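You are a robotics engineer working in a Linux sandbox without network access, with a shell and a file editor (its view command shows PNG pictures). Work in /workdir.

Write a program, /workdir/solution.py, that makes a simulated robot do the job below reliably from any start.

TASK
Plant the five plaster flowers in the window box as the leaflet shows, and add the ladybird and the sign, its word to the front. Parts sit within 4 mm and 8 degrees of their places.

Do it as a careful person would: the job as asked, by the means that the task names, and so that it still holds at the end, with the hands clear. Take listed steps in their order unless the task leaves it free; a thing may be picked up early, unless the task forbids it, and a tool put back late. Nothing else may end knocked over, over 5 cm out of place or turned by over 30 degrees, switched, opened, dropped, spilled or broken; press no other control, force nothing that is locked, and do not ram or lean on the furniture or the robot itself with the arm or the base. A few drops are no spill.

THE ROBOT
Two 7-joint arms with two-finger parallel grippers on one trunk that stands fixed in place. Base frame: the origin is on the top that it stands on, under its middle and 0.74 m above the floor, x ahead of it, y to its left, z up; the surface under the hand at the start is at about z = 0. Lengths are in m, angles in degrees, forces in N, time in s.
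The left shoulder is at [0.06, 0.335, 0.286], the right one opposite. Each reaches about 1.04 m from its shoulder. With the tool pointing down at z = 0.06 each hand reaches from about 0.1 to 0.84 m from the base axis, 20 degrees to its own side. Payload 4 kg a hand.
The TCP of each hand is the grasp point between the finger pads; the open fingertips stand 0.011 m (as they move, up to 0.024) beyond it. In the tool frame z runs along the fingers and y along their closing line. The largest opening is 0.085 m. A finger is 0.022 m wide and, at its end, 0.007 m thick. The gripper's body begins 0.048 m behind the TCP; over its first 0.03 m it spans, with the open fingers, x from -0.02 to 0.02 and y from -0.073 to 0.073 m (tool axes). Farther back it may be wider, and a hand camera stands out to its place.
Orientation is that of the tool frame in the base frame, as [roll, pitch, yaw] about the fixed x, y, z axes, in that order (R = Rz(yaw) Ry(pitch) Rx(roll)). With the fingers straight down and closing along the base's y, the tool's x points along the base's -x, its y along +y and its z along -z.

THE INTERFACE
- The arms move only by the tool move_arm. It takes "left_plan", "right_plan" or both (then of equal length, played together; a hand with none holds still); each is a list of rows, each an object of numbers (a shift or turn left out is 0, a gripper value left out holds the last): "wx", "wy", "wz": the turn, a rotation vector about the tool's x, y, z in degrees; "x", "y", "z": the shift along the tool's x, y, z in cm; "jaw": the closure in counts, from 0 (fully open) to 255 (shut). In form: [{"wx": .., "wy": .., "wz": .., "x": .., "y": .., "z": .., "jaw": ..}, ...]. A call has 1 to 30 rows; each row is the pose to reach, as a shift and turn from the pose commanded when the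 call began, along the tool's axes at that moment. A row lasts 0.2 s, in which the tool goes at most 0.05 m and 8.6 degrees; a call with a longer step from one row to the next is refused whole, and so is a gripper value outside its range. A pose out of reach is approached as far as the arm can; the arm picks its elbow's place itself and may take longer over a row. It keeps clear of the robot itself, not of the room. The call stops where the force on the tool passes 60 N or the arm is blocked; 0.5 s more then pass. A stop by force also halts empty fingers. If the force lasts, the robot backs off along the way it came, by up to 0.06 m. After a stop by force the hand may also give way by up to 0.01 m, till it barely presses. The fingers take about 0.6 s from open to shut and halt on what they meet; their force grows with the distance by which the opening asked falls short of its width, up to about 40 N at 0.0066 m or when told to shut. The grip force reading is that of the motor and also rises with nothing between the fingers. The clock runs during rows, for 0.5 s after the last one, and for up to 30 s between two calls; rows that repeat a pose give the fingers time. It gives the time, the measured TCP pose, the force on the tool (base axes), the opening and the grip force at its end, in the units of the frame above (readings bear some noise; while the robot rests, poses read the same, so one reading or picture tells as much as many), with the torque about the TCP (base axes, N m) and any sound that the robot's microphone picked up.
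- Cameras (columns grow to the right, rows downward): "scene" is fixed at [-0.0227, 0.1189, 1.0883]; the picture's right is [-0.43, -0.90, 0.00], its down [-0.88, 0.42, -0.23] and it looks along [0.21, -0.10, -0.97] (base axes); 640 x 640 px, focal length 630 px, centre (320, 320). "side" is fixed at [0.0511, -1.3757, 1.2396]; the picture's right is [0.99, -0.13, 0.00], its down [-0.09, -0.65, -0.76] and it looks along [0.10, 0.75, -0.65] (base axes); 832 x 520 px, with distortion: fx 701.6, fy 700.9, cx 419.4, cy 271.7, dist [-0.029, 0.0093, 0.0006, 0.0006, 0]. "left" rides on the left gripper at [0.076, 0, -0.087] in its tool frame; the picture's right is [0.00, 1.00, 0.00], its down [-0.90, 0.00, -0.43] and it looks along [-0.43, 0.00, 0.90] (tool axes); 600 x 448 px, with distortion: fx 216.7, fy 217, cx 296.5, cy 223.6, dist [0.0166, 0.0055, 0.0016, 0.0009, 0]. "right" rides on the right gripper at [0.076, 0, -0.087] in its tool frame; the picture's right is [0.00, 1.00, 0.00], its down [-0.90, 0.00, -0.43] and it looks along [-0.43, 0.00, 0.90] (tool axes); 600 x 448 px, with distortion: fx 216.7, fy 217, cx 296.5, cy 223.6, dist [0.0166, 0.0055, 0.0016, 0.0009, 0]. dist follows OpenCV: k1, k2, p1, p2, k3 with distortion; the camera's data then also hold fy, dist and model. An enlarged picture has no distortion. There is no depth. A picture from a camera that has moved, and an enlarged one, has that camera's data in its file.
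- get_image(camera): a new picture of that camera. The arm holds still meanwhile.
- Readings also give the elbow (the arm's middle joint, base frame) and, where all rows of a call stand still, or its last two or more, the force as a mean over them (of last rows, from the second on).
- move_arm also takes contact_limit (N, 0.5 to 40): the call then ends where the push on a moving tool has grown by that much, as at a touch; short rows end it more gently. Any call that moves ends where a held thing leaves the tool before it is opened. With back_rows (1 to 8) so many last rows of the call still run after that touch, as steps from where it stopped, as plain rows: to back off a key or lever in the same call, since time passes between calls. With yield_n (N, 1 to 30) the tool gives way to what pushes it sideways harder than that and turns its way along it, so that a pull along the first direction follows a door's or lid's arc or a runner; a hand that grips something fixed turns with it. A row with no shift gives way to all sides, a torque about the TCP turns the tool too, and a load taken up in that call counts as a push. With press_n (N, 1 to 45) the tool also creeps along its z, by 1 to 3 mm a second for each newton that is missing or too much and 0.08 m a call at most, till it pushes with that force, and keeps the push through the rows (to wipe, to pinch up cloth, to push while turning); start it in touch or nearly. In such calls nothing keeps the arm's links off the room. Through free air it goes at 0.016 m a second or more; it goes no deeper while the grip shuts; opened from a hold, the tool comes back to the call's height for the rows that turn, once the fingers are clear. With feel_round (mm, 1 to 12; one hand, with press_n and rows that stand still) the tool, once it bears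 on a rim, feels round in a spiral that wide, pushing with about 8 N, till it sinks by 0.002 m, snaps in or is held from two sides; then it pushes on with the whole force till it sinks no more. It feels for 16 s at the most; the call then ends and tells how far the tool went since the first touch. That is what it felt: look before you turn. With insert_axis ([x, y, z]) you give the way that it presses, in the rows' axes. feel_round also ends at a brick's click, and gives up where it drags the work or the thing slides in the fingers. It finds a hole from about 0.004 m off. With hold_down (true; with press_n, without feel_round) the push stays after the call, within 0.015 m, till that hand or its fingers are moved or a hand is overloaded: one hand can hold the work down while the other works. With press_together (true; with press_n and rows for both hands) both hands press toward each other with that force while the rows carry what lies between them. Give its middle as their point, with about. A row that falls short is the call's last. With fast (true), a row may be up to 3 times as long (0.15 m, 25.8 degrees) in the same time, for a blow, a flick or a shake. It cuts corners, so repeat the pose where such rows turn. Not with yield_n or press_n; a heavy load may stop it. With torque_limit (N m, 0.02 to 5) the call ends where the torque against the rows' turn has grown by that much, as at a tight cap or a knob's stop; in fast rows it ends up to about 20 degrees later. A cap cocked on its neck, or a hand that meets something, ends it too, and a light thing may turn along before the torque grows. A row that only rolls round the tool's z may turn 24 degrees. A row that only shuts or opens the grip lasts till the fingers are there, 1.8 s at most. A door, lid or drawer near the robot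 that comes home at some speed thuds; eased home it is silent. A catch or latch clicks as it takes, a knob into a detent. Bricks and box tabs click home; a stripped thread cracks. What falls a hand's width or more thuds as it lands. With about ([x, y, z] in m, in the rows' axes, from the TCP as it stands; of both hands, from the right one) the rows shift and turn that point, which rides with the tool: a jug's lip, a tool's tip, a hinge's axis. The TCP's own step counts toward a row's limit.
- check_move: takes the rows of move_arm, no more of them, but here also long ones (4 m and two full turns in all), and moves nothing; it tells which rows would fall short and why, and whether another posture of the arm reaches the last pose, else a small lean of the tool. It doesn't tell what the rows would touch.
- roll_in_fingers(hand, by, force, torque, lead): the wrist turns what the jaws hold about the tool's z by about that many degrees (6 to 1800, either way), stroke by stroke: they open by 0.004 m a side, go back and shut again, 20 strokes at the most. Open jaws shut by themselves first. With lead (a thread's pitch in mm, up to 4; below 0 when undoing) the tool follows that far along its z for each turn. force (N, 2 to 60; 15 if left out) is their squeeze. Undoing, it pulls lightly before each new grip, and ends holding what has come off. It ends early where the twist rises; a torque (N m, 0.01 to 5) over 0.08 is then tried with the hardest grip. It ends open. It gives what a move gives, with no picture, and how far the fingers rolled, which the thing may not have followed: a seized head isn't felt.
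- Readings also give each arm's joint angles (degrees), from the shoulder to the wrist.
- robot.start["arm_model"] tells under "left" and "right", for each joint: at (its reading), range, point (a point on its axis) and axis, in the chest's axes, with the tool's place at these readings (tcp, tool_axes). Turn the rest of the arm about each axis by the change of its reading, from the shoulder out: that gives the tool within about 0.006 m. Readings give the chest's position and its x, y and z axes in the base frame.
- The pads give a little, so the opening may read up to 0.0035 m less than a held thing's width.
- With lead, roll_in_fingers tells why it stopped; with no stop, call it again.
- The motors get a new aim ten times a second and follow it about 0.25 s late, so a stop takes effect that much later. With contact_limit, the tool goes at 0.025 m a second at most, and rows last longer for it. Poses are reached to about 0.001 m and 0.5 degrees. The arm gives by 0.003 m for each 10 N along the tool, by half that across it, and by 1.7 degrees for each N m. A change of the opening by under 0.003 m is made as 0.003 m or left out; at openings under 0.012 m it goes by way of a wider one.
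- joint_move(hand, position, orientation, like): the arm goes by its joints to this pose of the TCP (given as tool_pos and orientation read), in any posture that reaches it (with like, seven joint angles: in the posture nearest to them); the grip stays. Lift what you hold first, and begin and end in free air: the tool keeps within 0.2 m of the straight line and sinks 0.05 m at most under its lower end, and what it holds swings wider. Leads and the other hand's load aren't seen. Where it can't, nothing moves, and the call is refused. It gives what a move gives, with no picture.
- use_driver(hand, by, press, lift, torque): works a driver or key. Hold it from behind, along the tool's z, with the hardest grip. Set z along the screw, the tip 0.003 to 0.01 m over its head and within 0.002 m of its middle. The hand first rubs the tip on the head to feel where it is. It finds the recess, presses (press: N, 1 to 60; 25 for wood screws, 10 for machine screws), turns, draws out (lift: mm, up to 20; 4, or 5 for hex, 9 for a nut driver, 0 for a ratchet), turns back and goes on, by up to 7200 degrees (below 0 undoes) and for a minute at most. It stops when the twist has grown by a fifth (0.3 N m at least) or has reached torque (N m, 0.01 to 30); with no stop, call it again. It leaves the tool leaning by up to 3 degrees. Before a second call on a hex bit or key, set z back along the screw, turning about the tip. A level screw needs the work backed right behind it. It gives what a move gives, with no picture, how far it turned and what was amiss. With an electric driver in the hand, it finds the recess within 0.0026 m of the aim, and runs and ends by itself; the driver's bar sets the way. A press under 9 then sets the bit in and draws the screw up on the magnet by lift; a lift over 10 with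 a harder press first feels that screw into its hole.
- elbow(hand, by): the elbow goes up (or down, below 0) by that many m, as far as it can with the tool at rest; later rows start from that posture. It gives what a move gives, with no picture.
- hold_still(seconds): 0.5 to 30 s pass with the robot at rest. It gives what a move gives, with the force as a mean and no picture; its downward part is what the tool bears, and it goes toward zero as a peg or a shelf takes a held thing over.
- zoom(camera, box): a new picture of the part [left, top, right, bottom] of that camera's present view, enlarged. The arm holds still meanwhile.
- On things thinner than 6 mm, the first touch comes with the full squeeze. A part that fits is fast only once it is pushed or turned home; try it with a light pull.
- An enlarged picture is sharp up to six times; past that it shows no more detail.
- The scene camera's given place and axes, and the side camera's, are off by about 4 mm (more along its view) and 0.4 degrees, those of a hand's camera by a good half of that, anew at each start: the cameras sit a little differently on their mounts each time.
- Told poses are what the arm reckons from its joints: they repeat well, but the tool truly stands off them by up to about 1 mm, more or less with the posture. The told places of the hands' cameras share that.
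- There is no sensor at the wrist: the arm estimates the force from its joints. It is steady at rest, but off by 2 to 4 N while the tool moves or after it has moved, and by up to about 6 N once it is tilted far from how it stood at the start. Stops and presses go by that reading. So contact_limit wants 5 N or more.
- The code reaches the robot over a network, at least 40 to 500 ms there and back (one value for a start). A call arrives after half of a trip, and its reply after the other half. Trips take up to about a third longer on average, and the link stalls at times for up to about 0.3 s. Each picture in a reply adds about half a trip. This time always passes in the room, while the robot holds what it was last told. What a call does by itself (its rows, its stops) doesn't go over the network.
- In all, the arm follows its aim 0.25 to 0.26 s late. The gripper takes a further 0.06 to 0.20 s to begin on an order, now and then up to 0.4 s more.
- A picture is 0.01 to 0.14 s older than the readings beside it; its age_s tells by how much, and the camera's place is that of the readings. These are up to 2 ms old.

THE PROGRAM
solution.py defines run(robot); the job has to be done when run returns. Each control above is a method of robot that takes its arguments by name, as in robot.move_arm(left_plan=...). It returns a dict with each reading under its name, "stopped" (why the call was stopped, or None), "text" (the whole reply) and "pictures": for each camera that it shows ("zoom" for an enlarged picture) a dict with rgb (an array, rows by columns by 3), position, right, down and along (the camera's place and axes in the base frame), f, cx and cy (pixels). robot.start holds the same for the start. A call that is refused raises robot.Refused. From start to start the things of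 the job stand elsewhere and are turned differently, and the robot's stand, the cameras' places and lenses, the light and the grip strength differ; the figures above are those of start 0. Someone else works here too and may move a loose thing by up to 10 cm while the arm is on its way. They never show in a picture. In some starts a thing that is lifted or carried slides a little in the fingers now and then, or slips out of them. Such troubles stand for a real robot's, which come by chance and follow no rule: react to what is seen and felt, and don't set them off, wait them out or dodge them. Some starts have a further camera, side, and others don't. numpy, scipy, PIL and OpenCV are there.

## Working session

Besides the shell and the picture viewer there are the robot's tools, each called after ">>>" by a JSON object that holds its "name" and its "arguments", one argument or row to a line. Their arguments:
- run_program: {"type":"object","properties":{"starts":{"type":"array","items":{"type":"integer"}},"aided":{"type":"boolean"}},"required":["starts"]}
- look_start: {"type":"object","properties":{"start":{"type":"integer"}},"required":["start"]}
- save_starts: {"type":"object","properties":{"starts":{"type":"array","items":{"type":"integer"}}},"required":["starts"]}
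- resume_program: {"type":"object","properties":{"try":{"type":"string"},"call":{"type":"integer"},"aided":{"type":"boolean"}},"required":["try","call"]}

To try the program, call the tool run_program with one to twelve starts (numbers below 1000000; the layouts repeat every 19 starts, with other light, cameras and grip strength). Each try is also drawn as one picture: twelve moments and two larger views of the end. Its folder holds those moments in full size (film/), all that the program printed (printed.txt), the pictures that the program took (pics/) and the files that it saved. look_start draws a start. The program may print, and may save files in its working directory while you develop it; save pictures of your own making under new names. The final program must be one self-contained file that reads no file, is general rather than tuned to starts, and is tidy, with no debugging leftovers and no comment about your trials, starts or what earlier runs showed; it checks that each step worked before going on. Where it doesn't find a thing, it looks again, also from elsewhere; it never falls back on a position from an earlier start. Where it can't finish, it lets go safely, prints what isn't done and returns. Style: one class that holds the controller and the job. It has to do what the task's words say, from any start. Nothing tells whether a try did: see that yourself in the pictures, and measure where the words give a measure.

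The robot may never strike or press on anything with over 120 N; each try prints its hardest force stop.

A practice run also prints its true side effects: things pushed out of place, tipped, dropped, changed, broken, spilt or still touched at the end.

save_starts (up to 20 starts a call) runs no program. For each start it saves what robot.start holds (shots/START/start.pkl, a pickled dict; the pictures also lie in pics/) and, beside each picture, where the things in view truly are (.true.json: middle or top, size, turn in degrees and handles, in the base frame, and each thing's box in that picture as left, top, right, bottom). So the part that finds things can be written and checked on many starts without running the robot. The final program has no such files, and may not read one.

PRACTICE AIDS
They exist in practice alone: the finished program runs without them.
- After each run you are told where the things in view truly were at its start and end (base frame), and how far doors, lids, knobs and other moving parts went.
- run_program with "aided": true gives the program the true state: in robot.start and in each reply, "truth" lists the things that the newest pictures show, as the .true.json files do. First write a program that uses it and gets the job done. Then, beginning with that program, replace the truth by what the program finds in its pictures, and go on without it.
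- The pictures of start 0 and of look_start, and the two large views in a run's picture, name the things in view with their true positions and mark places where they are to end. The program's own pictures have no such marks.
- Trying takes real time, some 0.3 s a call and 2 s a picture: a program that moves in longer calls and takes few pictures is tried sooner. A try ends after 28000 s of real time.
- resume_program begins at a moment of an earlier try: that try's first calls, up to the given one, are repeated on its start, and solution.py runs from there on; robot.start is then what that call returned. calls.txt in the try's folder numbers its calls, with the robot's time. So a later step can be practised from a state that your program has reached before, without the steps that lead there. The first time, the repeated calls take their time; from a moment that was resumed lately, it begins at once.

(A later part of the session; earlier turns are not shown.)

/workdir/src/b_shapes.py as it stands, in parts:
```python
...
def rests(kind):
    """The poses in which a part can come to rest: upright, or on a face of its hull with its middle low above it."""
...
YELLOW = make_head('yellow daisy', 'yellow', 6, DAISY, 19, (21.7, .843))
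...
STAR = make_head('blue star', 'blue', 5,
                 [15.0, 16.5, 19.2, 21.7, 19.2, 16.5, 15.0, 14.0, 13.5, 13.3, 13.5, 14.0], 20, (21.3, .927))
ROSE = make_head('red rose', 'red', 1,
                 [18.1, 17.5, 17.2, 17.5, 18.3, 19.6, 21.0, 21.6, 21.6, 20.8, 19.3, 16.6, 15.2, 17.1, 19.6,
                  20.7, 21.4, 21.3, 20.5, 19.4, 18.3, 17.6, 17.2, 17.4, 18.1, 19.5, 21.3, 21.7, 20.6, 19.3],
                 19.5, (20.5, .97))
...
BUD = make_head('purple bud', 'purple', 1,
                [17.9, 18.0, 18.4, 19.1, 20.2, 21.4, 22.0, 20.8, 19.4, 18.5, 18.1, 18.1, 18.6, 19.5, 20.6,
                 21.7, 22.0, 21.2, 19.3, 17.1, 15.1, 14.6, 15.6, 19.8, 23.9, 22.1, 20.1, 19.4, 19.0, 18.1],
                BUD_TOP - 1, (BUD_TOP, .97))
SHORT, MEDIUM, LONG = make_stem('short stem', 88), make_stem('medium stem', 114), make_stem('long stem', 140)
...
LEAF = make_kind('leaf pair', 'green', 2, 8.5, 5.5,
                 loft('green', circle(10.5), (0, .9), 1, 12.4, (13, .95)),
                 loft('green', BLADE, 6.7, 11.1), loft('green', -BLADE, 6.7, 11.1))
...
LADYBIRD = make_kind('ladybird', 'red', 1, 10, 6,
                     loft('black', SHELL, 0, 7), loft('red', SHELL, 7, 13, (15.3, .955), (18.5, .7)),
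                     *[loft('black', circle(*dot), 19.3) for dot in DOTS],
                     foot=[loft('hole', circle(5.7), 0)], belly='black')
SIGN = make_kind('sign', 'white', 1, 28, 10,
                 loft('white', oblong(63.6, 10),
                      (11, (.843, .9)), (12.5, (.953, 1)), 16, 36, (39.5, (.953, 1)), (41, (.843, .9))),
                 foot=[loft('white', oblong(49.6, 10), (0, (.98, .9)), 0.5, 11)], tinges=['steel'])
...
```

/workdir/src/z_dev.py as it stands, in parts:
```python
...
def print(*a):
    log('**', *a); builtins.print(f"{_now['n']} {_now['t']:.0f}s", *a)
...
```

View /workdir/v/a.png

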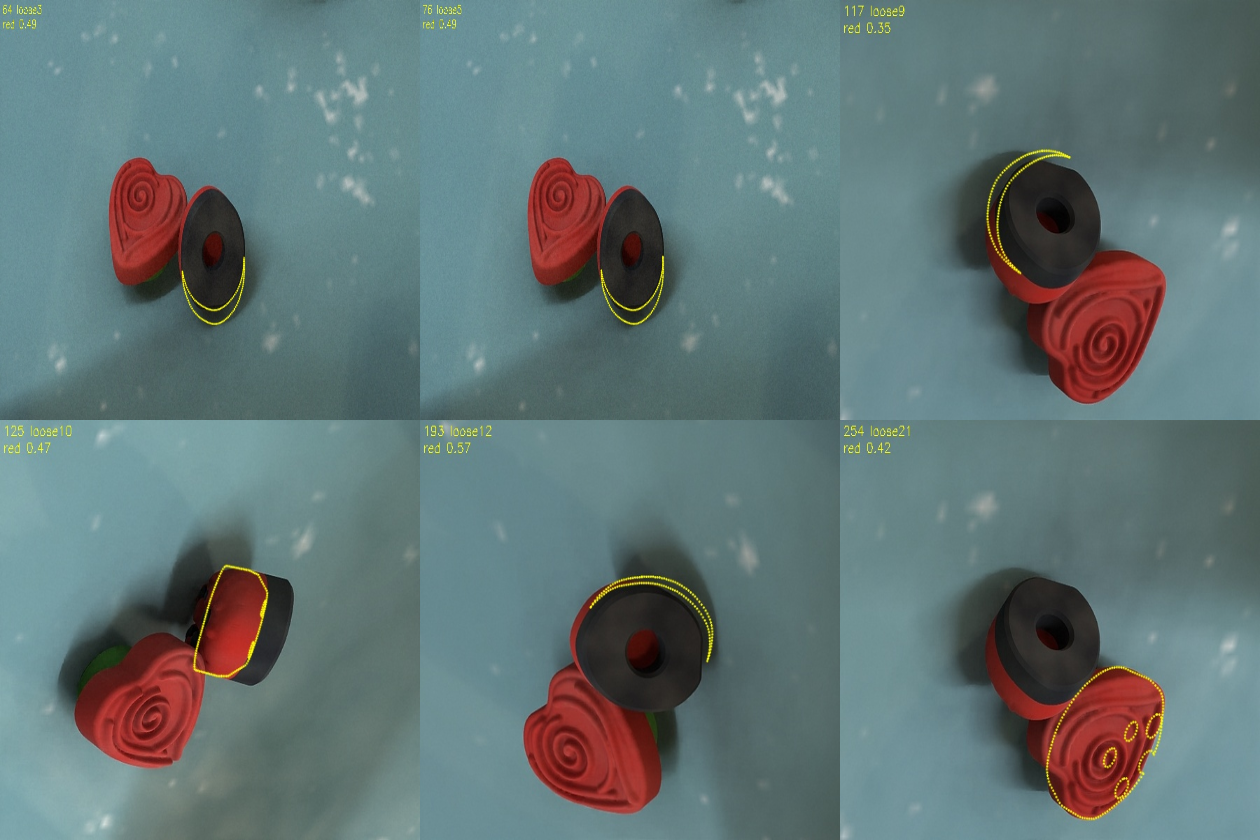

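```bash
cd /workdir && awk '$1>=193 && $1<=268' runs/034_start47/log.txt | grep -vE "loose-|loose short| (mv|jm) |scan" | sed 's/ q \[[^]]*\]//; s/  */ /g' | cut -c1-180 | head -60
```

```text
 193 449.2 measure short stem False [512.0 -220.0 4.9 y-148.4 lean85.9] (-0.0 -0.0 0.0 | 0.0 -0.0 0.0) [0.2, 0.21, 0.21, 0.31, 0.32, 0.0, 0.0, 0.39]
 193 449.2 ** short stem: it is not where it was
 195 449.2 loose? short stem [541.6 -285.3 4.9 y-157.8 lean85.9] tilt 86 cover 0.87 share 0.92 cpu 0.6
 195 449.2 plan 13.16 ('right', '[480.0 -235.1 29.3 y-39.2 lean30.0]', 'w 10 tight 0.00')
 199 459.4 loose? short stem [542.8 -285.9 4.9 y-157.5 lean85.9] tilt 86 cover 0.91 share 0.96 cpu 0.7
 199 459.4 measure short stem True [542.8 -285.9 4.9 y-157.5 lean85.9] (-0.1 -0.3 -1.3 | -0.3 0.0 0.0) []
 200 461.8 jaw r [ 456. -215.8 91.6] [179.9, -30.1, -39.2] F [0.8, -0.3, -0.4] w 23.7 0.0
 201 465.9 feel r [ 480.8 -235.8 29.7] [179.8, -30.0, -38.7] F [-0.1, -0.7, 2.2] w 23.7 0.0
 202 468.1 jaw r [ 480.9 -235.8 29.7] [179.8, -30.0, -38.7] F [-0.3, -0.7, 2.2] w 10.0 18.7
 204 471.0 plan 0.42 ('right', '[296.7 209.7 97.2 y-171.1 lean55.9]', 'w 10 tight 0.21')
 208 486.4 load (0.3 0.7 -0.2 | 0.2 0.0 0.6) tool axes (-0.1 -0.3 -0.3 | 0.6 -0.0 0.2) [0.89, 0.87, 0.88, 0.9, 0.87, 0.87, 0.78]
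 208 486.4 place [316.8 213.7 15.6 y-88.4 lean0.1] planter [298.2 93.1 0.0 y-88.4 lean0.0] rel (-1.0 1.3 -0.4 | -0.0 0.1 0.2) [0.8]
 209 491.0 feel r [298.3 210.1 125.9] [179.7, 55.9, -171.5] F [-1.4, 1.7, 1.3] w 10.0 18.6
 210 493.4 feel r [297.7 209.7 120.5] [179.9, 56.0, -171.4] F [1.3, 0.3, 2.3] w 10.0 16.1 stopped in row 7 (right hand): TOUCH
 210 493.4 LOWER False off (-0.1 -0.1 23.5 | 0.2 -0.1 0.2) early 0.0
 212 496.3 ** short stem: it did not go in
 212 496.3 plan 0.19 ('right', '[297.8 210.3 97.4 y-171.2 lean55.9]', 'w 10 tight 0.17')
 214 497.8 load (-0.3 -0.2 0.1 | -0.1 0.1 0.4) tool axes (-0.0 0.2 0.2 | 0.3 -0.0 0.3) [0.89, 0.9, 0.9, 0.95, 0.95, 0.95, 0.82]
 214 497.8 place [316.9 213.7 15.7 y-88.3 lean0.1] planter [298.5 93.1 0.0 y-88.3 lean0.0] rel (-0.0 0.1 -0.3 | -0.0 0.1 0.1) [0.8]
 215 502.3 feel r [298. 210.8 125.7] [179.9, 56.0, -172.1] F [0.0, -0.5, 0.9] w 10.0 16.0
 216 504.9 feel r [298.6 211.1 118.9] [179.3, 56.0, -172.7] F [1.1, 0.6, -0.7] w 10.0 16.3 stopped in row 7 (right hand): TOUCH
 216 504.9 LOWER False off (0.8 0.9 21.9 | 0.4 -0.1 -0.3) early 0.0
 218 507.9 ** short stem: it did not go in
 218 507.9 plan 0.17 ('right', '[298.1 210.6 97.3 y-171.7 lean55.9]', 'w 10 tight 0.16')
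 220 509.3 load (-3.2 -0.4 1.1 | -0.8 0.2 0.0) tool axes (-0.8 -0.2 3.1 | -0.4 -0.1 0.7) [0.78, 0.81, 0.81, 0.9, 0.9, 0.82, 0.8]
 220 509.3 place [317.0 213.8 16.0 y-88.3 lean0.1] planter [298.5 93.2 0.0 y-88.3 lean0.0] rel (-0.1 0.1 0.0 | -0.0 0.1 -0.1) [0.85]
 221 514.0 feel r [299.9 210. 125.5] [178.8, 55.9, -172.8] F [0.0, 2.7, 0.7] w 10.0 16.2
 223 518.0 feel r [301.9 211.1 117.1] [178.8, 55.9, -172.8] F [2.2, 2.1, 0.3] w 10.0 16.1 stopped in row 8 (right hand): TOUCH
 223 518.0 LOWER False off (1.2 -0.1 20.8 | -0.1 0.1 0.1) early 0.0
 225 521.1 ** short stem: it did not go in
 225 521.1 plan 0.87 ('right', '[305.6 211.5 94.1 y-173.0 lean56.0]', 'w 10 tight 0.85')
 227 522.6 load (0.9 0.0 0.1 | -0.1 -0.1 -0.4) tool axes (0.5 -0.3 -0.6 | -0.4 0.1 -0.2) [0.84, 0.84, 0.83, 0.88, 0.82, 0.88, 0.7]
 227 522.6 place [317.1 213.3 15.9 y-88.4 lean0.1] planter [298.5 92.8 0.0 y-88.4 lean0.0] rel (0.5 0.1 -0.1 | -0.1 0.1 -0.0) [0.79]
 228 527.1 feel r [304.7 210.4 123.8] [178.8, 55.9, -172.4] F [-0.2, -0.4, 0.3] w 10.0 16.1
 230 531.1 feel r [305.5 211.4 114.8] [178.7, 55.9, -172.4] F [2.0, 2.3, 1.9] w 10.0 16.2 stopped in row 8 (right hand): TOUCH
 230 531.1 LOWER False off (0.0 0.7 20.9 | -0.1 -0.0 0.2) early 0.0
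 232 534.1 ** short stem: it did not go in
 232 534.1 plan 1.37 ('right', '[309.2 211.3 91.9 y-172.7 lean56.0]', 'w 10 tight 1.35')
 234 535.6 load (0.8 -0.0 0.0 | -0.0 -0.1 0.5) tool axes (0.4 -0.0 -0.5 | 0.4 0.1 0.3) [0.75, 0.75, 0.75, 0.81, 0.72, 0.79, 0.83]
 234 535.6 place [317.1 213.4 15.5 y-88.3 lean0.1] planter [298.8 92.9 0.0 y-88.3 lean0.0] rel (-0.1 0.1 -0.5 | -0.1 0.0 0.1) [0.81]
 235 540.1 feel r [308.9 212. 120.6] [178.7, 55.9, -173.0] F [1.2, 2.0, 0.8] w 10.0 16.3
 236 543.0 feel r [308.3 211.7 106.9] [178.8, 55.9, -172.9] F [1.4, 0.9, 1.6] w 10.0 15.7 stopped in row 9 (right hand): TOUCH
 237 544.6 feel r [307.9 211.7 105.9] [178.9, 55.8, -172.8] F [0.3, 1.2, 1.7] w 10.0 16.1 stopped in row 2 (right hand): TOUCH
 238 546.0 feel r [308.6 211.8 105.6] [178.7, 55.9, -172.9] F [0.4, 0.8, 0.3] w 10.0 16.0 stopped in row 2 (right hand): TOUCH
 238 546.0 LOWER False off (-0.0 -0.5 14.3 | -0.1 -0.1 0.1) early 0.0
 240 549.1 ** short stem: it did not go in
 240 549.1 plan inf None
 240 549.1 plan 10.05 ('right', '[239.4 -289.4 67.2 y90.0 lean55.9]', 'w 10 tight 0.00')
 244 561.1 feel r [ 239.2 -290. 77.4] [179.7, 55.9, 89.9] F [1.9, -1.5, -1.2] w 10.0 16.4
 246 564.4 feel r [ 239.5 -289.6 74.5] [179.7, 55.9, 89.9] F [1.5, -2.9, -1.3] w 10.0 15.9 stopped in row 5 (right hand): TOUCH
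 246 564.4 LOWER False off (0.2 0.1 7.3 | 0.2 -0.0 0.1) early 0.0
 247 565.7 jaw r [ 239.5 -289.5 74.5] [179.7, 55.9, 89.9] F [1.4, -2.7, -1.5] w 24.1 0.0
 249 568.6 ===== short stem x 120 cpu 37
 251 568.6 loose? short stem [223.5 -378.1 4.9 y159.4 lean85.9] tilt 86 cover 0.76 share 0.54 cpu 0.6
 254 568.6 measure short stem False [356.0 326.8 8.0 y-75.7 lean0.2] (0.0 0.0 0.0 | -0.0 -0.0 0.0) [0.0, 0.0]
 255 568.6 measure short stem False [317.1 213.5 16.0 y16.7 lean0.0] (0.0 0.0 0.0 | 0.0 0.0 0.0) [0.0, 0.0]
 256 568.6 loose? short stem [211.2 -299.8 4.9 y-18.7 lean85.9] tilt 86 cover 0.76 share 0.77 cpu 0.6
 256 568.6 plan 38.87 ('left', '[223.3 -368.9 29.3 y-80.1 lean30.0]', 'w 10 tight 7.78')
 262 592.7 loose? short stem [208.0 -298.2 4.9 y-18.1 lean85.9] tilt 86 cover 0.85 share 0.95 cpu 0.8
 262 592.7 measure short stem True [208.0 -298.2 4.9 y-18.1 lean85.9] (-0.5 -2.8 -2.1 | -0.6 0.1 0.0) []
```

```bash
cd /workdir && awk '$1>=283 && $1<=350' runs/034_start31/log.txt | grep -vE "loose-|loose short| (mv|jm) |scan" | sed 's/ q \[[^]]*\]//; s/  */ /g' | cut -c1-180 | head -50
```

```text
 284 627.0 measure short stem False [359.8 263.5 8.0 y-87.2 lean0.1] (0.0 0.0 0.0 | 0.0 -0.0 -0.0) [0.0, 0.0]
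 285 627.0 measure short stem False [352.1 137.8 16.0 y120.2 lean0.0] (-0.0 0.0 0.0 | 0.0 0.0 -0.0) [0.0, 0.0]
 286 627.0 loose? short stem [380.2 215.8 4.9 y-121.5 lean85.9] tilt 86 cover 0.56 share 0.57 cpu 1.2
 289 627.0 measure short stem False [359.8 263.5 8.0 y-87.2 lean0.1] (0.0 0.0 0.0 | 0.0 -0.0 -0.0) [0.0, 0.0]
 290 627.0 measure short stem False [352.1 137.8 16.0 y120.2 lean0.0] (-0.0 0.0 0.0 | 0.0 0.0 -0.0) [0.0, 0.0]
 291 627.0 loose? short stem [369.1 213.1 39.9 y-120.2 lean85.9] tilt 86 cover 0.80 share 0.97 cpu 1.0
 291 627.0 plan 23.81 ('right', '[292.2 215.2 64.2 y178.4 lean15.0]', 'w 10 tight 2.70')
 296 650.7 loose? short stem [377.7 217.0 4.9 y-120.4 lean85.9] tilt 86 cover 0.78 share 0.67 cpu 1.2
 296 650.7 measure short stem True [377.7 217.0 4.9 y-120.4 lean85.9] (33.5 -8.6 -11.1 | 0.1 -0.0 -0.0) []
 296 650.7 ** short stem: it lies otherwise than was thought
 296 650.7 plan inf None
 296 650.7 plan 0.92 ('left', '[314.0 297.4 92.6 y-26.8 lean0.0]', 'w 10 tight 0.00')
 302 666.2 measure short stem True [312.5 295.7 8.0 y-88.3 lean0.2] (1.5 -1.6 0.0 | 0.1 -0.1 -1.5) [0.73, 0.73]
 303 667.5 jaw l [313.9 296.9 187.6] [-179.9, 0.0, -26.6] F [-0.2, 0.5, -0.9] w 23.9 0.0
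 304 672.5 feel l [312.3 296.1 92.8] [-180.0, 0.1, -28.1] F [0.2, -0.7, -0.8] w 23.9 0.0
 305 673.6 jaw l [312.4 296.1 92.7] [-180.0, -0.2, -28.5] F [0.9, 0.6, -0.6] w 9.9 17.0
 307 676.6 plan 0.03 ('left', '[352.1 137.8 100.7 y-74.8 lean0.0]', 'w 10 tight 0.00')
 311 682.0 load (-0.0 0.0 -0.0 | -0.3 -0.0 -0.1) tool axes (0.0 0.4 -0.0 | 0.3 -0.0 -0.1) [0.96, 0.96, 0.96, 0.96, 0.96, 0.96, 0.85]
 311 682.0 place [352.0 137.9 15.4 y-89.6 lean0.0] planter [330.9 17.8 0.0 y-89.6 lean0.0] rel (-0.2 -0.1 -0.6 | -0.0 -0.0 0.2) [0.78]
 312 685.8 feel l [352.1 138.1 129.2] [-179.9, -0.2, -74.5] F [0.8, 0.4, -1.0] w 9.9 17.8
 313 689.8 feel l [351.7 138.1 100.5] [-179.9, -0.2, -74.5] F [-0.2, 0.5, 1.6] w 9.9 17.7 stopped in row 15 (left hand): TOUCH
 313 689.8 LOWER True off (-0.0 -0.0 0.4 | -0.1 -0.2 -0.1) early 0.0
 314 689.8 stands True [0.7]
 315 691.2 jaw l [351.7 138.2 100.5] [-179.9, -0.2, -74.5] F [-0.4, 0.3, 1.0] w 23.9 0.1
 318 694.2 measure short stem True [352.1 138.1 15.4 y-88.9 lean0.1] (-0.2 0.1 0.0 | -0.0 0.0 0.6) [0.93, 0.93]
 318 694.2 done short stem (-0.2 0.1 -0.6 | -0.1 -0.0 0.6)
 318 694.2 ===== short stem x 120 cpu 162
 318 694.2 plan 26.28 ('right', '[303.0 219.3 27.1 y178.3 lean0.0]', 'w 10 tight 2.68')
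 326 710.4 loose? short stem [378.4 216.7 4.9 y-120.5 lean85.9] tilt 86 cover 0.78 share 0.72 cpu 1.2
 326 710.4 measure short stem True [378.4 216.7 4.9 y-120.5 lean85.9] (-0.0 0.3 -0.6 | 0.2 -0.0 -0.0) []
 327 713.1 jaw r [302.5 218.9 97.2] [-180.0, -0.1, 178.2] F [-0.3, 1.4, -0.3] w 23.9 0.1
 328 716.1 feel r [303.2 222.7 58. ] [179.2, 0.0, 178.2] F [-0.9, 0.4, 0.5] w 23.9 0.1 stopped in row 3 (right hand): TOUCH
 329 717.0 jaw r [303.2 222.6 58.1] [179.3, 0.0, 178.3] F [-0.9, 0.1, 0.5] w 23.9 0.0
 331 719.3 ** short stem: the fingers did not get hold of it
 331 719.3 plan 26.13 ('right', '[303.6 219.2 27.1 y-1.9 lean0.0]', 'w 10 tight 2.76')
 335 733.5 loose? short stem [380.3 216.6 4.9 y-120.9 lean85.9] tilt 86 cover 0.71 share 0.71 cpu 1.1
 335 733.5 measure short stem True [380.3 216.6 4.9 y-120.9 lean85.9] (-0.1 0.1 -1.9 | 0.4 -0.1 -0.0) []
 336 735.8 jaw r [303.5 218.7 96.8] [-179.8, 0.1, -1.7] F [-0.4, 1.7, -1.0] w 23.9 0.1
 337 738.7 feel r [304.7 220.2 58.2] [-179.4, 0.2, -2.2] F [-1.0, 0.9, 0.1] w 23.9 0.0 stopped in row 3 (right hand): TOUCH
 338 739.5 jaw r [304.9 220.2 58.3] [-179.9, -0.1, -2.2] F [0.0, 2.3, 0.9] w 24.5 0.5
 340 741.9 ** short stem: the fingers did not get hold of it
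 340 741.9 plan 27.93 ('right', '[305.5 219.6 27.1 y-2.3 lean0.0]', 'w 10 tight 2.73')
 342 743.6 loose? short stem [380.5 216.6 4.9 y-121.0 lean85.9] tilt 86 cover 0.71 share 0.76 cpu 1.2
 342 743.6 measure short stem True [380.5 216.6 4.9 y-121.0 lean85.9] (-0.0 -0.0 -0.3 | 0.0 -0.0 -0.0) []
 343 745.9 jaw r [305.9 219. 96.8] [179.9, -0.1, -2.2] F [-0.2, 1.2, 0.7] w 23.9 0.0
 344 748.9 feel r [306.1 222.8 57.9] [-179.2, -0.1, -2.2] F [0.4, -0.1, 0.7] w 23.9 0.1 stopped in row 3 (right hand): TOUCH
 345 749.8 jaw r [306.1 222.8 58. ] [-179.3, -0.1, -2.2] F [0.4, -0.4, 1.0] w 23.9 0.0
 347 752.1 ** short stem: the fingers did not get hold of it
 347 752.1 plan 28.08 ('right', '[305.8 219.7 27.1 y177.7 lean0.0]', 'w 10 tight 2.71')
```

```bash
cd /workdir && cat b2.py | head -30; ls runs/0*/loose*.pkl | wc -l; python - <<'EOF'
from off import *
for k in (LADYBIRD,LEAF,YELLOW,BUD,ROSE,STAR,SIGN,SHORT):
    print(k.name,[int(round(np.degrees(np.arccos(np.clip(p[2,2],-1,1))))) for p in rests(k)])
EOF
```

```text
from off import *
import glob,time
ims=[]
for run,pt in [('031_start75',[.11,-.285,.01]),('030_start13',[.19,-.161,.01])]:
  G={c:white_balance(pic(run,os.path.basename(f)[:-4])['rgb']) for c in ('left','right','scene','side') for f in sorted(glob.glob(f'runs/{run}/pics/*_{c}.png'))[:1]}
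  k=0
  for f in sorted(glob.glob(f'runs/{run}/pics/*.png'))[31:110]:
    n=os.path.basename(f)[:-4]; c=n.split('_')[1]
    if c=='zoom' or k>=12: continue
    k+=1
    p=pic(run,n); v=make_view(p,G[c],told_frame(p),np.eye(4))
    ps=[(m,g) for m,g in patches(v,'black',.012,2e-4,35e-4,['table','wood','soil']) if g>.2]
    out=[]
    for m,g in ps:
        P,cv,sh=recognise_fallen(v,LADYBIRD,m,[0])
        out.append(f"{'*' if norm(m-pt)<.03 else ''}({m[0]:.2f},{m[1]:.2f}) t{np.degrees(np.arccos(np.clip(P[2,2],-1,1))):.0f} c{cv:.2f} s{sh:.2f}")
    print(run,n,'in sight' if in_sight(v,LADYBIRD.shape,frame(*pt))>.9 else '',*out)
    if k<=4: ims.append(cv2.resize(np.vstack([v.rgb[...,::-1],np.repeat(np.uint8(255*likeness(v,'black'))[...,None],3,2)]),(380,600)))
cv2.imwrite('t.png',np.vstack([np.hstack(ims[:4]),np.hstack(ims[4:])]))
921
ladybird [0, 180, 90, 90, 90, 90, 90, 90]
leaf pair [0, 180, 90]
yellow daisy [0, 180, 56, 90]
purple bud [0, 178, 61, 64, 60, 56, 90, 90, 48, 51, 44, 51, 90, 47, 50, 46, 90]
red rose [0, 180, 64, 64, 61, 53, 53, 90, 52, 47, 47, 54, 90, 49, 51, 48, 90, 90, 90, 90]
blue star [0, 180, 63, 48, 90]
sign [0, 90, 90, 180, 65, 90, 65, 90]
short stem [0, 86]
```

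```bash
cd /workdir && ls && wc -l src/*.py && cat build.py
```

```text
a1.py
a2.py
a3.py
a4.py
a5.py
a6.py
a7.py
b1.py
b2.py
build.py
cal.pkl
cal14.pkl
cases020.pkl
cases024.pkl
cases025.pkl
cases027.pkl
ck.py
e1.py
e2.py
e3.py
e4.py
e5.py
e6.py
e7.py
e8.py
f1.txt
f2.txt
fake.py
gf1.py
grid.py
heads.pkl
hv.py
ikfit.py
lady.pkl
lg.sh
lint.py
log.txt
m1.py
m10.py
m11.py
m12.py
m13.py
m14.py
m15.py
m16.py
m17.py
m18.py
m2.py
m3.py
m4.py
m5.py
m6.py
m7.py
m8.py
m9.py
mc1.pkl
mc1.py
mc1.txt
mont.py
off.py
p1.py
p2.py
pics
plan.pkl
r1.py
r2.py
r4.py
r5.py
runs
shots
show.py
sl1.py
solution.py
src
src_020
src_025
src_027
src_028
src_029
src_030
src_031
src_033
st1.py
st2.py
st3.py
st4.py
st5.py
start0
sub.py
t.png
t1.py
t2.py
t3.py
t4.py
tab.py
v
vis.py
x1.py
x2.py
xlib.py
  105 src/a_base.py
  160 src/b_shapes.py
  378 src/c_vision.py
  207 src/d_arm.py
  814 src/e_job.py
  104 src/z_dev.py
 1768 total
import sys,glob
src=''.join(open(f).read() for f in sorted(glob.glob('/workdir/src/[a-e]_*.py')))
if 'dev' in sys.argv: src+='\n\n'+open('/workdir/src/z_dev.py').read()
for a in sys.argv[1:]:
    if a.endswith('.py'): src+='\n\n'+open(a).read()
open('/workdir/solution.py','w').write(src)
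print(len(src.splitlines()),'lines')
```

```bash
cd /workdir && cat src/a_base.py src/b_shapes.py
```

```text
"""Plant the plaster window box: ladybird and sign, then stems, leaf pairs and flower heads.

The hand cameras are calibrated on the box's rings. Every part is found by its colour, located by
fitting a solid model to its outline, measured again in the fingers together with its seat, and
checked after it has been let go. Lengths are in metres, except in the models (millimetres).
"""
from itertools import product
from types import SimpleNamespace

import cv2
import numpy as np
from scipy.interpolate import CubicSpline
from scipy.ndimage import binary_erosion, gaussian_filter1d
from scipy.spatial import ConvexHull, cKDTree
from scipy.spatial.distance import cdist
from scipy.spatial.transform import Rotation

MM = 1e-3
DEG = np.pi / 180
UP = np.array([0.0, 0.0, 1.0])
HANDS = ('left', 'right')
CRUISE = 0.185    # the height at which hand and load pass over everything that is planted
SPARE = 0.014     # how much wider than a part the jaws open
BITE = 0.005      # how much narrower they are told to close; told to shut, they could crush the plaster
ENTRY = 0.005     # how far above its seat's mouth a part is lined up
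ROUND = 24        # the symmetry of a part that looks the same at any turn
TOUCHING = 50     # the cost of a pose at which hand or arm would touch something
# Where to aim after so many misses, in mm along the tool's x and y.
HINTS = [(0, 0), (0, 0), (1.2, 0), (-1.2, 0), (0, 1), (0, -1)]
# Where a hand can look from: a spot and the headings of its camera's side.
LOOKOUTS = [('right', 0.3, -0.05, (0, -90, 180, 90)), ('right', 0.42, -0.3, (45, 135, -90)),
            ('left', 0.3, 0.1, (0, 90, 180, -90)), ('left', 0.36, 0.3, (0, -45, 180)),
            ('right', 0.12, -0.07, (45, 135)), ('left', 0.12, 0.07, (-45, -135)),
            ('right', 0.25, -0.52, (0, -90)), ('left', 0.28, 0.5, (0, 45))]
inv, norm = np.linalg.inv, np.linalg.norm


# ---------------------------------------------------------------- frames

def frame(x=0.0, y=0.0, z=0.0, yaw=0.0, pitch=0.0, roll=0.0):
    pose = np.eye(4)
    pose[:3, :3] = Rotation.from_euler('xyz', [roll, pitch, yaw], degrees=True).as_matrix()
    pose[:3, 3] = x, y, z
    return pose


def nudge(change):
    """The frame for a shift and a rotation vector, six numbers in all."""
    pose = np.eye(4)
    pose[:3, :3] = cv2.Rodrigues(np.array(change[3:6], float))[0]
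    pose[:3, 3] = change[:3]
    return pose


def gap(start, end):
    """The shift and rotation vector from one frame to another, in the axes of the first."""
    step = inv(start) @ end
    return np.r_[step[:3, 3], Rotation.from_matrix(step[:3, :3]).as_rotvec()]


def carry(pose, points):
    """Points given in a frame, as they lie in its parent."""
    return np.asarray(points) @ pose[:3, :3].T + pose[:3, 3]


def raised(pose, height):
    return frame(z=height) @ pose


def heading(pose):
    return np.arctan2(pose[1, 0], pose[0, 0]) / DEG


def lying(pose):
    """Whether a part at this pose is not upright."""
    return bool(pose[2, 2] < 0.9)


def close(first, second, distance, angle):
    """Whether two frames lie within a distance and an angle (degrees) of each other."""
    change = gap(first, second)
    return norm(change[:3]) < distance and norm(change[3:]) < angle * DEG


def nearest(poses, to):
    """The pose that is turned least against another."""
    return max(poses, key=lambda pose: np.trace(pose[:3, :3].T @ to[:3, :3]))


def halfway(start, end):
    return start @ nudge(gap(start, end) / 2)


def line(start, end, step):
    """Poses along the straight way from one to another, without the first."""
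    change = gap(start, end)
    count = int(max(norm(change[:3]) / step, norm(change[3:]) / (6 * DEG))) + 1
    return [start @ nudge(change * k / count) for k in range(1, count + 1)]


def wrap(angle, period=360):
    return (angle + period / 2) % period - period / 2


# ---------------------------------------------------------------- models

def circle(radius, x=0.0, y=0.0):
    turn = np.arange(24) * 15 * DEG
    return np.c_[x + radius * np.cos(turn), y + radius * np.sin(turn)]


def oblong(length, width, x=0.0, y=0.0):
    return np.array([[1, 1], [-1, 1], [-1, -1], [1, -1]]) * [length / 2, width / 2] + [x, y]


def all_round(values):
    """Values at equal angles, smoothly refined to one every six degrees."""
    values = list(values)
    return CubicSpline(np.linspace(0, 60, len(values) + 1), values + values[:1], bc_type='periodic')(np.arange(60))


def rosette(radii, fold=1):
    """A smooth outline from radii at equal angles, repeated fold times round the origin."""
    turn = np.arange(60) * 6 * DEG
    return all_round(list(radii) * fold)[:, None] * np.c_[np.cos(turn), np.sin(turn)]


def loft(material, outline, *levels):
    """An outline drawn up through levels, each a height or a (height, scale)."""
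    levels = [level if isinstance(level, tuple) else (level, 1) for level in levels]
    return material, MM * np.array([np.c_[outline * scale, np.full(len(outline), z)] for z, scale in levels])


def thicken(rings, axis):
    """Put points between those of a loft, so that none is over 5 mm from the next."""
    rings = np.moveaxis(rings, axis, 0)
    rings = np.concatenate([rings, rings[:1]]) if axis else rings
    rows = [np.linspace(a, b, int(norm(a - b, axis=1).max() / 0.005) + 1, endpoint=False)
            for a, b in zip(rings, rings[1:])]
    return np.moveaxis(np.concatenate(rows + [rings[-1:]]), 0, axis)


def solid(*pieces):
    """Lofts listed from the bottom up, with points all over their sides."""
    skin = np.vstack([thicken(thicken(rings, 0), 1).reshape(-1, 3) for _, rings in pieces])
    return SimpleNamespace(pieces=pieces, skin=skin, middle=(skin.min(0) + skin.max(0)) / 2)


def moved(shape, pose):
    """The pieces of a solid, set at a pose."""
    return [(material, carry(pose, rings)) for material, rings in shape.pieces]


def make_kind(name, colour, fold, pivot, reach, *pieces, foot=(), tinges=(), belly=None):
    """A sort of part.

    It looks the same fold times in a turn, and is gripped at the height pivot, with the fingertips going on by reach.
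    Its foot is hidden while it stands in a socket. Seen from the hand that holds it, sheen and shade may give it
    the colour of the materials in tinges. belly is its colour when it lies upside down.
    """
    return SimpleNamespace(name=name, colour=colour, tinges=tinges, belly=belly or colour, fold=fold, pivot=pivot * MM,
                           reach=reach * MM, shape=solid(*foot, *pieces), shown=solid(*pieces))


def rests(kind):
    """The poses in which a part can come to rest: upright, or on a face of its hull with its middle low above it."""
    planes, middle = ConvexHull(kind.shape.skin).equations, kind.shape.skin.mean(0)
    downs, heights = planes[:, :3], -planes @ np.r_[middle, 1]
    steady = ((middle + heights[:, None] * downs) @ downs.T + planes[:, 3]).max(1) < 1e-5
    found = [np.eye(4)]
    for k in np.argsort(heights):
        known = (pose[2, :3] @ downs[k] <= -0.93 for rest in found for pose in alike(kind, rest))
        if steady[k] and heights[k] < 0.035 and not any(known):
            x, y, z = -downs[k]
            tipped = frame(z=-planes[k, 3], roll=np.arctan2(np.hypot(x, y), z) / DEG)
            found.append(tipped @ frame(yaw=np.arctan2(x, y) / DEG))
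    return found


def alike(kind, pose):
    """All poses in which a part looks as it does in this one."""
    return [pose @ frame(yaw=turn) for turn in np.arange(kind.fold) * 360 / kind.fold]


def turns(kind):
    """The turns at which to try the outline of an upright part."""
    return [0] if kind.fold == ROUND else [-6, 0, 6] if kind is SIGN else np.arange(0, 360 / kind.fold, 10)


def make_head(name, colour, fold, radii, *levels):
    return make_kind(name, colour, fold, 16, 9,
                     loft('green', circle(12.4), (0, .92), 1, 11), loft(colour, rosette(radii, fold), 11, *levels))


def make_stem(name, length):
    return make_kind(name, 'green', ROUND, length - 13, 15,
                     loft('green', circle(5), 27, 42.3), loft('green', circle(8), 42.3, 52.3),
                     loft('green', circle(5), 52.3, length - 2, (length, .66)),
                     foot=[loft('green', circle(5), (0, .8), 1, 27)], tinges=['ring'])


DAISY = [21.0, 20.8, 20.2, 18.3, 16.0, 15.0, 16.0, 18.3, 20.2, 20.8]
YELLOW = make_head('yellow daisy', 'yellow', 6, DAISY, 19, (21.7, .843))
PINK = make_head('pink daisy', 'pink', 6, DAISY, 19, (21.7, .843))
STAR = make_head('blue star', 'blue', 5,
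                 [15.0, 16.5, 19.2, 21.7, 19.2, 16.5, 15.0, 14.0, 13.5, 13.3, 13.5, 14.0], 20, (21.3, .927))
ROSE = make_head('red rose', 'red', 1,
                 [18.1, 17.5, 17.2, 17.5, 18.3, 19.6, 21.0, 21.6, 21.6, 20.8, 19.3, 16.6, 15.2, 17.1, 19.6,
                  20.7, 21.4, 21.3, 20.5, 19.4, 18.3, 17.6, 17.2, 17.4, 18.1, 19.5, 21.3, 21.7, 20.6, 19.3],
                 19.5, (20.5, .97))
BUD_TOP = all_round([23.9, 21.7, 22.8, 22.3, 21.4, 23.4, 21.7, 21.1, 22.2, 23.3])
BUD = make_head('purple bud', 'purple', 1,
                [17.9, 18.0, 18.4, 19.1, 20.2, 21.4, 22.0, 20.8, 19.4, 18.5, 18.1, 18.1, 18.6, 19.5, 20.6,
                 21.7, 22.0, 21.2, 19.3, 17.1, 15.1, 14.6, 15.6, 19.8, 23.9, 22.1, 20.1, 19.4, 19.0, 18.1],
                BUD_TOP - 1, (BUD_TOP, .97))
SHORT, MEDIUM, LONG = make_stem('short stem', 88), make_stem('medium stem', 114), make_stem('long stem', 140)
BLADE = np.array([[8, 5], [11, 6.9], [15, 8], [19, 7.8], [23, 6.2], [26, 3.5], [28.2, 0]])
BLADE = np.vstack([BLADE, BLADE[-2::-1] * [1, -1]])
LEAF = make_kind('leaf pair', 'green', 2, 8.5, 5.5,
                 loft('green', circle(10.5), (0, .9), 1, 12.4, (13, .95)),
                 loft('green', BLADE, 6.7, 11.1), loft('green', -BLADE, 6.7, 11.1))
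SHELL = rosette([15.4, 15.7, 16.4, 16.9, 17.5, 17.0, 17.0, 18.1, 17.1, 16.2,
                 15.3, 15.2, 15.5, 16.0, 16.5, 16.9, 16.3, 15.7, 15.4, 15.2])
DOTS = [(2.3, -6.2, 5.3), (2.6, -6.8, -3.8), (2.6, 0.5, -8.3), (2.1, 5.6, 6.7), (2.1, 6.0, -1.2)]
LADYBIRD = make_kind('ladybird', 'red', 1, 10, 6,
                     loft('black', SHELL, 0, 7), loft('red', SHELL, 7, 13, (15.3, .955), (18.5, .7)),
                     *[loft('black', circle(*dot), 19.3) for dot in DOTS],
                     foot=[loft('hole', circle(5.7), 0)], belly='black')
SIGN = make_kind('sign', 'white', 1, 28, 10,
                 loft('white', oblong(63.6, 10),
                      (11, (.843, .9)), (12.5, (.953, 1)), 16, 36, (39.5, (.953, 1)), (41, (.843, .9))),
                 foot=[loft('white', oblong(49.6, 10), (0, (.98, .9)), 0.5, 11)], tinges=['steel'])

ROW = [-120, -60, 0, 60, 120]
PLANTER = solid(loft('clay', oblong(299, 110.6), 0, 40.5), loft('soil', oblong(289, 100.6), 40),
                loft('clay', oblong(53.3, 13.5, -60, -36), 40),
                *[loft('ring', circle(11.15, x, 22), 40) for x in ROW],
                *[loft('hole', circle(6.6, x, 22), 40) for x in ROW])
PEG = solid(loft('white', circle(5), 0, 5, (6, .8)))
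RACK = solid(loft('wood', oblong(140, 200), 0, 35))
POST = solid(loft('steel', circle(50), 0, 50), loft('steel', circle(32), 50, 80),
             loft('steel', oblong(180, 70, -20), 80, 100))

# The bays of the rack, in its own frame, and what each is for.
BAYS = [(kind, frame(x * MM, y * MM, z * MM)) for kind, x, y, z in [
    (LONG, -35, 72, 8), (MEDIUM, -35, 22, 8), (MEDIUM, 35, 72, 8), (SHORT, 35, 22, 8), (SHORT, 0, -23.3, 8),
    (SIGN, 0, -73.5, 24)]]


def leaflet():
    """The steps in their order: a part, its place in the planter, how deep it goes in or on, and the steps it needs."""
    def step(kind, x, y, z, depth, yaw=0, *needs):
        return SimpleNamespace(kind=kind, place=frame(x * MM, y * MM, z * MM, yaw), depth=depth * MM,
                               needs=needs, host=needs[0] if needs else None, part=None, misses=0, hope=0)

    lengths = [88, 114, 140, 114, 88]
    stems = [step(kind, x, 22, 16, 24) for kind, x in zip([SHORT, MEDIUM, LONG, MEDIUM, SHORT], ROW)]
    leaves = [step(LEAF, ROW[k], 22, 68.3, lengths[k] - 52.3, 35, stems[k]) for k in range(5)]
    heads = [step(kind, ROW[k], 22, lengths[k] + 5, 11, 0, stems[k], leaves[k])
             for k, kind in enumerate([YELLOW, BUD, ROSE, STAR, PINK])]
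    return [step(LADYBIRD, 87.8, -29.6, 40, 6, -4.4), step(SIGN, -60, -36, 29, 11),
            *[each[k] for each in (stems, leaves) for k in (2, 1, 3, 0, 4)], *[heads[k] for k in (0, 4, 1, 3, 2)]]
```

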